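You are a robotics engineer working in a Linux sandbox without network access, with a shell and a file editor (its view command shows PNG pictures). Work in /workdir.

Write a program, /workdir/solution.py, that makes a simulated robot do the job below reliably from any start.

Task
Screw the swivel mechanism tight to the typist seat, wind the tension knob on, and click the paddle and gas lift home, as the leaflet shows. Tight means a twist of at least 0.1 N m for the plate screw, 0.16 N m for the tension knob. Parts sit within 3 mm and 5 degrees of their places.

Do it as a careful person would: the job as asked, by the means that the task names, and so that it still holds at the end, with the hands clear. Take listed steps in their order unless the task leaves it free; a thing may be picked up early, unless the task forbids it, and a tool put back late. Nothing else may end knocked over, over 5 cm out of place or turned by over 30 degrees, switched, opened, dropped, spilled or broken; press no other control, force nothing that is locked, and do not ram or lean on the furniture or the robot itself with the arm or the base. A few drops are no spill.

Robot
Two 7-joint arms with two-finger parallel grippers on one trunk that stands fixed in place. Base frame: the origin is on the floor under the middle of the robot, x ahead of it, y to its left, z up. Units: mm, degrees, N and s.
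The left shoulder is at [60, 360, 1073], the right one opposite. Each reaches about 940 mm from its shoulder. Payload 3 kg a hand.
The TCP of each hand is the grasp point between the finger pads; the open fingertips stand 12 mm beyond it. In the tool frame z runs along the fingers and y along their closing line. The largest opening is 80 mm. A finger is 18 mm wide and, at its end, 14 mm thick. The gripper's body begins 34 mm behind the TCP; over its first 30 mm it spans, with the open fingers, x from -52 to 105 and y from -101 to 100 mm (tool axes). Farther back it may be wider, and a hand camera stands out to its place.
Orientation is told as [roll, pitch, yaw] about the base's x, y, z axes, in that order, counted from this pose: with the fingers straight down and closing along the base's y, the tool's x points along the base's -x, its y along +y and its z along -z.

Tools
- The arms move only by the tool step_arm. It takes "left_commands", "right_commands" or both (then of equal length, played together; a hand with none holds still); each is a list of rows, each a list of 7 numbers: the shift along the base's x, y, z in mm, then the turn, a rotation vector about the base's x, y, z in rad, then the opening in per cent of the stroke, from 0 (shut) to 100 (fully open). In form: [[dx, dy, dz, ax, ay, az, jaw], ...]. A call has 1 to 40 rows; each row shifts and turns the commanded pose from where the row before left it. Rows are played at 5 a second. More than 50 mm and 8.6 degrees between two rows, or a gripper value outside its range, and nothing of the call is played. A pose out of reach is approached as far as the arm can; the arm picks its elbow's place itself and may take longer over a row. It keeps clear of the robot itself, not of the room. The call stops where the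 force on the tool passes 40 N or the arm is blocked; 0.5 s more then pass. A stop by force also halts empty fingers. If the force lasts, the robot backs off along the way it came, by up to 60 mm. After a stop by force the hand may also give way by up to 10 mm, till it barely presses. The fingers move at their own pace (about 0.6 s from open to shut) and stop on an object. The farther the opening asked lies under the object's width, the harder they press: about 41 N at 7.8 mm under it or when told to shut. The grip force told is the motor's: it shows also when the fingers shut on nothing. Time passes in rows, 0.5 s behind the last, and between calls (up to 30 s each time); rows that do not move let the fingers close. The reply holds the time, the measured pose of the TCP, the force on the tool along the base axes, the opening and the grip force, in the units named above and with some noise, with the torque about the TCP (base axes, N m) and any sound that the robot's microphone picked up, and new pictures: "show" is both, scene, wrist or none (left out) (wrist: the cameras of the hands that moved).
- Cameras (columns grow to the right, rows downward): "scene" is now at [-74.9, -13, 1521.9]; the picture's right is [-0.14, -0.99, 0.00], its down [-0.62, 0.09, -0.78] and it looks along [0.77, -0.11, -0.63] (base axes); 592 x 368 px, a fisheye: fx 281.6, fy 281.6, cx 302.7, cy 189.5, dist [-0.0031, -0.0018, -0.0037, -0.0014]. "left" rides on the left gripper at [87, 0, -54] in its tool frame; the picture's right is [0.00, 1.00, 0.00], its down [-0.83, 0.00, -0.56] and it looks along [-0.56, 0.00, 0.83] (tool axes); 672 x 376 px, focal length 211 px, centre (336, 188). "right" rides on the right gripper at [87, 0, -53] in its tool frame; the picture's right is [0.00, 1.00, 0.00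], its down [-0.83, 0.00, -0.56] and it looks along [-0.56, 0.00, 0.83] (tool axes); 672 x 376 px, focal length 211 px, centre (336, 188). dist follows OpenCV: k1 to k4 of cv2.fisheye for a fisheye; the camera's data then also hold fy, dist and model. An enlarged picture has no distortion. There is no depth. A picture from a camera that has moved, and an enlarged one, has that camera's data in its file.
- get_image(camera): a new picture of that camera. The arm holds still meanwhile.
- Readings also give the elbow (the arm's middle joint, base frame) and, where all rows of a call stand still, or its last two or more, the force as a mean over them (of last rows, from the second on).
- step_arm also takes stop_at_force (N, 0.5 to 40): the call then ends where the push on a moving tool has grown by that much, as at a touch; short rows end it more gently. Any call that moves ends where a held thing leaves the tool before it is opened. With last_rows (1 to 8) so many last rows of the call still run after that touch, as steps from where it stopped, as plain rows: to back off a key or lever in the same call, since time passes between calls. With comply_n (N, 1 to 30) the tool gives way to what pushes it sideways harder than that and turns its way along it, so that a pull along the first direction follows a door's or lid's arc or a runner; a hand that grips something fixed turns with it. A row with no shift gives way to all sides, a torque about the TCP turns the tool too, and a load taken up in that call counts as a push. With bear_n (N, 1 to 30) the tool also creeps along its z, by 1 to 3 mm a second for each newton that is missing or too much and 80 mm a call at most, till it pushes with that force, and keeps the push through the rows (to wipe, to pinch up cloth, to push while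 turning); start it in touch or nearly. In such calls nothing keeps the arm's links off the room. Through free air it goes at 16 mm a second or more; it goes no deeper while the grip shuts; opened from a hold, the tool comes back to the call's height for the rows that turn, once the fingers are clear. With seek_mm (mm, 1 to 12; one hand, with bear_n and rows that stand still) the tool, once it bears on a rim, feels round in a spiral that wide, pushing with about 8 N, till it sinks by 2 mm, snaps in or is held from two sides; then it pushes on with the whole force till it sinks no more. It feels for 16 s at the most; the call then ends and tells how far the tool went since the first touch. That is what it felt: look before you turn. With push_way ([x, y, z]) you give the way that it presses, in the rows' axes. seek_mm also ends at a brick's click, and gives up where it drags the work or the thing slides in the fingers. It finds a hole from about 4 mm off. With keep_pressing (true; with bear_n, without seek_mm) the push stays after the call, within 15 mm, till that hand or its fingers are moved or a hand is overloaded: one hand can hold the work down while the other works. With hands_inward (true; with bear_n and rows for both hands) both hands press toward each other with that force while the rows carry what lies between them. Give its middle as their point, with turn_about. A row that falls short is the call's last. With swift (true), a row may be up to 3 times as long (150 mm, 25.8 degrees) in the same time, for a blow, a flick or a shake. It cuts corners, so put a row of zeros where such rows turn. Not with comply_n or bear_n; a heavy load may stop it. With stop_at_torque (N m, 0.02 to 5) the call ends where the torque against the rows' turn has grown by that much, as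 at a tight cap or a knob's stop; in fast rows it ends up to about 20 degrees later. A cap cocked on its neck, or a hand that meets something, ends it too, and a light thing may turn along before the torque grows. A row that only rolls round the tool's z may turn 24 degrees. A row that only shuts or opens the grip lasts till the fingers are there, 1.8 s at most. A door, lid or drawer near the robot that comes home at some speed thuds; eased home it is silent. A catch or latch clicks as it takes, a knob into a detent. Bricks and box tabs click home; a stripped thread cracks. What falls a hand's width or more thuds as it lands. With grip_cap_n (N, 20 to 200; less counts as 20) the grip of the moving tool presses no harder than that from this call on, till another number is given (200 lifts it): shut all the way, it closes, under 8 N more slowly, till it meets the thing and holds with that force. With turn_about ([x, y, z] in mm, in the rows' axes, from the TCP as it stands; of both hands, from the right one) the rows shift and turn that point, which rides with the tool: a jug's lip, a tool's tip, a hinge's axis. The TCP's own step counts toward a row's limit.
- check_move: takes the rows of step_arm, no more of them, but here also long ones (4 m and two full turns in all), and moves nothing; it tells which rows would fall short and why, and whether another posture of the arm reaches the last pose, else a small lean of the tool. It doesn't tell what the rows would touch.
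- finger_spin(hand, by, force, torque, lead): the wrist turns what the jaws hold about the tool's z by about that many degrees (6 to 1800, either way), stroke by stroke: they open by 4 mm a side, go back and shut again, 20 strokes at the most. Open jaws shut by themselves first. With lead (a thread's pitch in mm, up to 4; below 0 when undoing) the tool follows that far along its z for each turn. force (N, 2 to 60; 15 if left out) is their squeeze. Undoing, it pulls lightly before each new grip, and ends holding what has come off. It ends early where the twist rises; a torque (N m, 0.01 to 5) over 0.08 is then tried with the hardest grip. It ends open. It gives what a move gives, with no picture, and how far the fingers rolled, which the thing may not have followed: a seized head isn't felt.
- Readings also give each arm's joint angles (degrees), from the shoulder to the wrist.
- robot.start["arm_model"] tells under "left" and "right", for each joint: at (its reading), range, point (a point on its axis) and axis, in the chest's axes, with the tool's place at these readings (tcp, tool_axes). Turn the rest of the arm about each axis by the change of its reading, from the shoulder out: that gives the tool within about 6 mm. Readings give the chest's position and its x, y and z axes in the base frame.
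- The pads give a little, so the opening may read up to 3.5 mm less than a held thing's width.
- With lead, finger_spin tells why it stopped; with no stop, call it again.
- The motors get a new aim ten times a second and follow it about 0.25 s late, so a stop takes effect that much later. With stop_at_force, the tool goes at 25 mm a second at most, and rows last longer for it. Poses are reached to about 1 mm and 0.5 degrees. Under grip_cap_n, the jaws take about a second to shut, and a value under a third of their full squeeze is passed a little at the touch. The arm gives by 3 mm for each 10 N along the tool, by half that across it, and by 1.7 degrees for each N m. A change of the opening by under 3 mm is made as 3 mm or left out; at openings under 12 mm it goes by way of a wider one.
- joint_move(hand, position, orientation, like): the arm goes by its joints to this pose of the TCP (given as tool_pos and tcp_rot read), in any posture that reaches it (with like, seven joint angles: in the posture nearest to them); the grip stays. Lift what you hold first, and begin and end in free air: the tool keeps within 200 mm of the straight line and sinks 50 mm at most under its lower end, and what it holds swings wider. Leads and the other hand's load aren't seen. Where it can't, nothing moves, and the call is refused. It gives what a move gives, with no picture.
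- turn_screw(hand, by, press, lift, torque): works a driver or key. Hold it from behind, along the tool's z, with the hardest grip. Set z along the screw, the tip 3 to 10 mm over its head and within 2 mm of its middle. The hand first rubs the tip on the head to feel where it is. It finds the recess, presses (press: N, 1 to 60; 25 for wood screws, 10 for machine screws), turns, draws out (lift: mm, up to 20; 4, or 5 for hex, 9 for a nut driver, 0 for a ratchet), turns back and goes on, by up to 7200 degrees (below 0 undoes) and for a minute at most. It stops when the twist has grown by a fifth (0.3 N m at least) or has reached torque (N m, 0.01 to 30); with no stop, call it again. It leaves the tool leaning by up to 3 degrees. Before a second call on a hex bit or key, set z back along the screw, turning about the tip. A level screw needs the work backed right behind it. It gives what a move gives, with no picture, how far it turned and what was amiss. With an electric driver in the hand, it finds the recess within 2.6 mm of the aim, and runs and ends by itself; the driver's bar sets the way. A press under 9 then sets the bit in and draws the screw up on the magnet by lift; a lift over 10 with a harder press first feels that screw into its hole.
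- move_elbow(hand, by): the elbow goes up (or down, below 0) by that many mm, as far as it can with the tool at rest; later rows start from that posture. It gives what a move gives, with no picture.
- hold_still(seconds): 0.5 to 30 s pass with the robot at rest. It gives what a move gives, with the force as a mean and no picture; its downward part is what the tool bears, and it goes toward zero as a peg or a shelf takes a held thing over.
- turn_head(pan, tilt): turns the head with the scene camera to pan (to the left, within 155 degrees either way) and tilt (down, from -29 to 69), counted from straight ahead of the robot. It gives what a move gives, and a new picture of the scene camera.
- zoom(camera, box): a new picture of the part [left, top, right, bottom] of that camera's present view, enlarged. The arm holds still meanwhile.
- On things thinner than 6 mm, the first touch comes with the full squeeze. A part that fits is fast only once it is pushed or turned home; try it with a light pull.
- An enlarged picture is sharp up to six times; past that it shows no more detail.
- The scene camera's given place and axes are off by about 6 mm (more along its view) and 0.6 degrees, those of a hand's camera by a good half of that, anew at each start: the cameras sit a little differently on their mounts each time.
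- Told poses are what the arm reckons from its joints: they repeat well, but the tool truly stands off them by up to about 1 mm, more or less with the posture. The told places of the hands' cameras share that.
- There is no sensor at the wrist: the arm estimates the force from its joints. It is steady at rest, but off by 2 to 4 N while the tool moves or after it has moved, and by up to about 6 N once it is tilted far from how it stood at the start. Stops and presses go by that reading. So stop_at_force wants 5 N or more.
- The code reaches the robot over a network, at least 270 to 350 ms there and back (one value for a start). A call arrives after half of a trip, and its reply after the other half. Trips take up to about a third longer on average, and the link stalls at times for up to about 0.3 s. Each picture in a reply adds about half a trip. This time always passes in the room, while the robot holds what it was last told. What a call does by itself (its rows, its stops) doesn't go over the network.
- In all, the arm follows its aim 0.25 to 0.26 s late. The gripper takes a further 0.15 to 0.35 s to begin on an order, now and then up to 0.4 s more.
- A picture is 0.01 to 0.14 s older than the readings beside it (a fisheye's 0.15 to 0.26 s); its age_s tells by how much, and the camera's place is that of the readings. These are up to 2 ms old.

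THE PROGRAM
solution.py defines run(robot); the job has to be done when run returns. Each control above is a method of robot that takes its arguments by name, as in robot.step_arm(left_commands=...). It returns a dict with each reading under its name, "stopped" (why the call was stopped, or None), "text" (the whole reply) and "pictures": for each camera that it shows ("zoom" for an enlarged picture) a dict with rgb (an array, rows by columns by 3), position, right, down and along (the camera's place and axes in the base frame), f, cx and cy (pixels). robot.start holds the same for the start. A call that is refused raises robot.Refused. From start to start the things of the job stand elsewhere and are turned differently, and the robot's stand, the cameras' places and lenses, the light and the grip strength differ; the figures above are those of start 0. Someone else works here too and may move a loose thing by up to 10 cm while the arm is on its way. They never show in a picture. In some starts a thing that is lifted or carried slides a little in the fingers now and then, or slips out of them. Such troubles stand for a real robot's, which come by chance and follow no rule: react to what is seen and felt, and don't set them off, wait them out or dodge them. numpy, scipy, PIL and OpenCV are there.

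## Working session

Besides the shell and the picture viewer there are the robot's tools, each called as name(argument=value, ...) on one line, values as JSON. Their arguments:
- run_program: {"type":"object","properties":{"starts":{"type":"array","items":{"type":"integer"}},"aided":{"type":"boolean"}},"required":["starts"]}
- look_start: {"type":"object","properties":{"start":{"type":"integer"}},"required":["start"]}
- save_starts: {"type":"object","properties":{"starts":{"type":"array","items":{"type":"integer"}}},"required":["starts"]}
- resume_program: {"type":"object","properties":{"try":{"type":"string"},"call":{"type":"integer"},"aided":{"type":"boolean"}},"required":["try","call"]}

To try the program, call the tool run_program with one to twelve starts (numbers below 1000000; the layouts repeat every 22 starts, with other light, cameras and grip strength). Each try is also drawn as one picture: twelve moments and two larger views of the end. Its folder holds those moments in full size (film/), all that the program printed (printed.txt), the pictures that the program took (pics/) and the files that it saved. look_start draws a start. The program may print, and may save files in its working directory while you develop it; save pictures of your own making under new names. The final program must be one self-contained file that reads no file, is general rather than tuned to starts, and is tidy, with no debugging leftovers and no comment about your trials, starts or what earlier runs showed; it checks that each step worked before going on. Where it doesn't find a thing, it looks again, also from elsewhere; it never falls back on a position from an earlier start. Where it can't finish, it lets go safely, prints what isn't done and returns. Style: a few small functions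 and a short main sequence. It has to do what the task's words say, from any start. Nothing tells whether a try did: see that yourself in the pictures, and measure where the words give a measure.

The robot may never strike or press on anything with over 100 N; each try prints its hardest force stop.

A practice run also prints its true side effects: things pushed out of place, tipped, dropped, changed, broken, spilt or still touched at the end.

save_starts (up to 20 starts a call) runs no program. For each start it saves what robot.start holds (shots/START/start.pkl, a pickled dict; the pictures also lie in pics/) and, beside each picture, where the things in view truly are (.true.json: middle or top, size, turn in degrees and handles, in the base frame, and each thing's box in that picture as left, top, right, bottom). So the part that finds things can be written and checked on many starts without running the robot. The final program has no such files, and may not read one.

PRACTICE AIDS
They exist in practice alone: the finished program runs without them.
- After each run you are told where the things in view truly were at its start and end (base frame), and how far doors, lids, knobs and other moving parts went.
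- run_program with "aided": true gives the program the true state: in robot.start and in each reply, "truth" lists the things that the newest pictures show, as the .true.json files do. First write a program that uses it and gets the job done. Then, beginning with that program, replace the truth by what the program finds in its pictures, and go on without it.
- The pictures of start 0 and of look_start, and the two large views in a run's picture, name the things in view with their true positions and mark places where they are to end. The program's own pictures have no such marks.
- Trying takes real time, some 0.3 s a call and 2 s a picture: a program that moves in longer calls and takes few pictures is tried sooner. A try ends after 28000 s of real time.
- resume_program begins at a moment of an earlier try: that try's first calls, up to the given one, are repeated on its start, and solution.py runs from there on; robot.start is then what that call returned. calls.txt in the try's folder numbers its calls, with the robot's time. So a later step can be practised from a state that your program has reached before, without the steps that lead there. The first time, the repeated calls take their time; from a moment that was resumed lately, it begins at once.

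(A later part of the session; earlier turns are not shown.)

View /tmp/a.png

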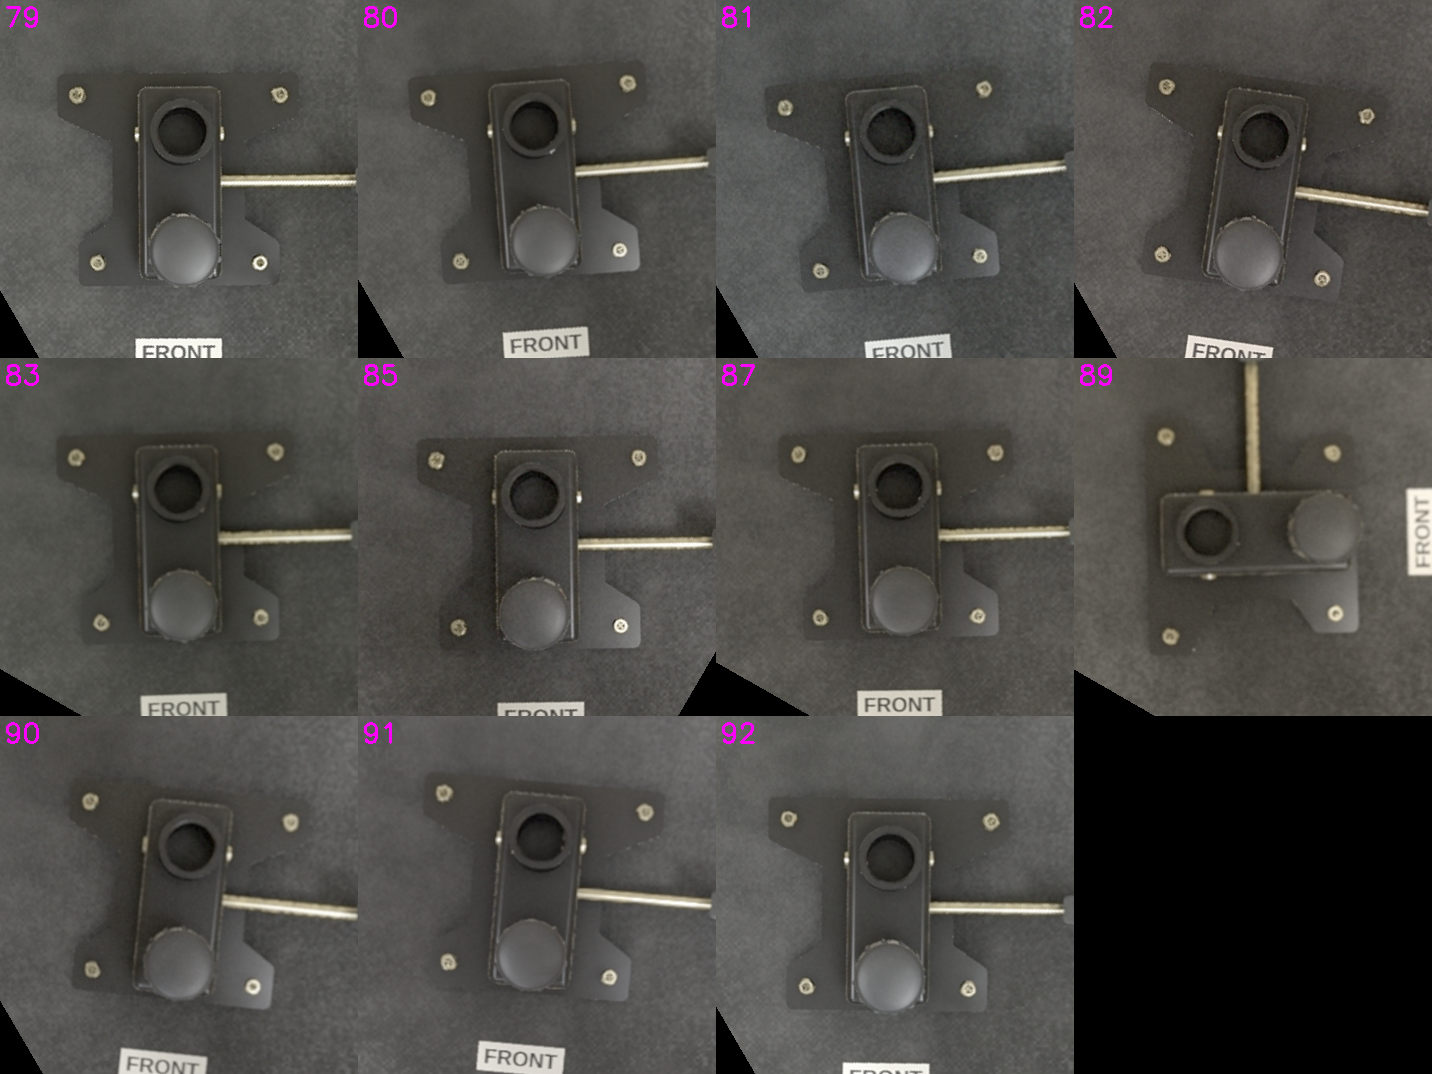

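View /tmp/b.png

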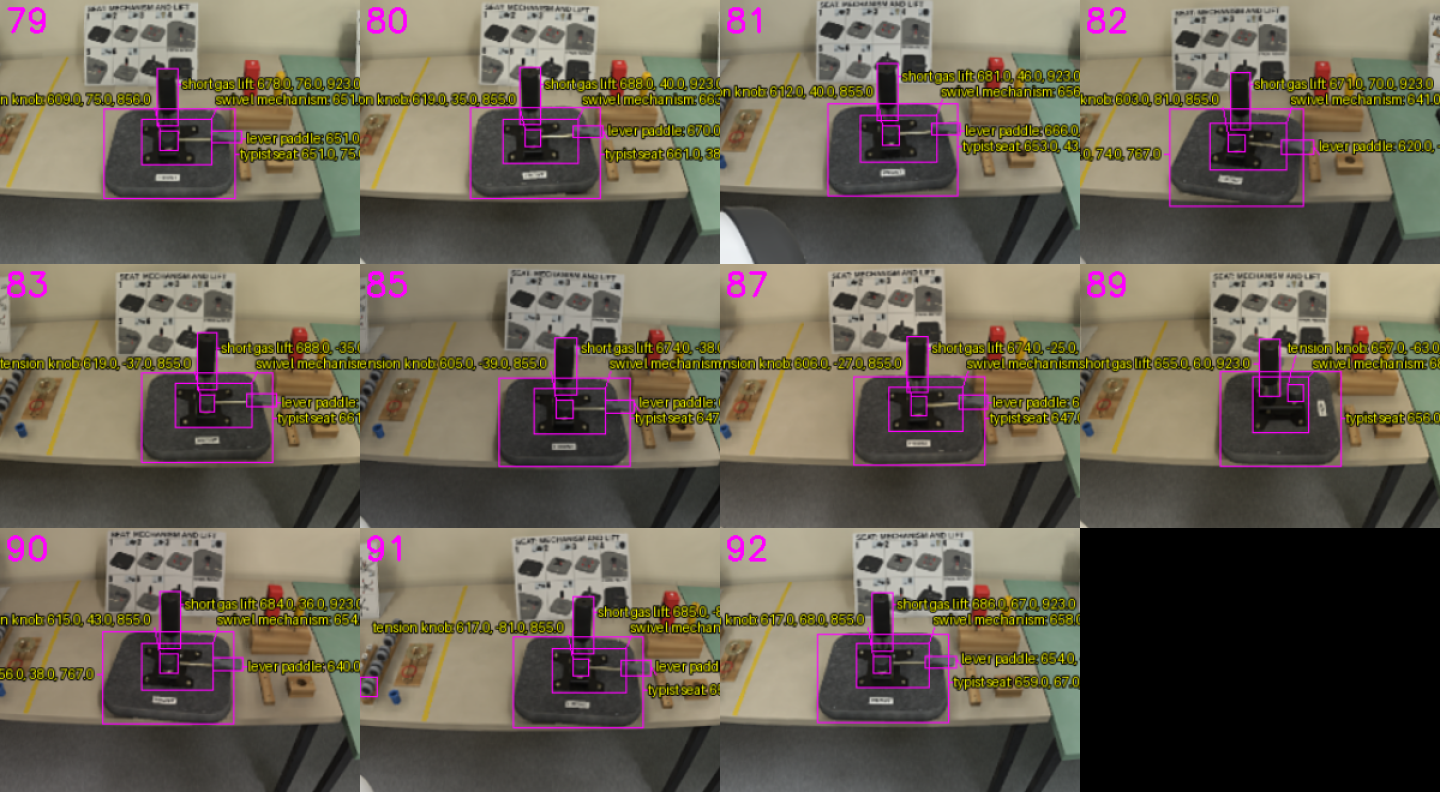

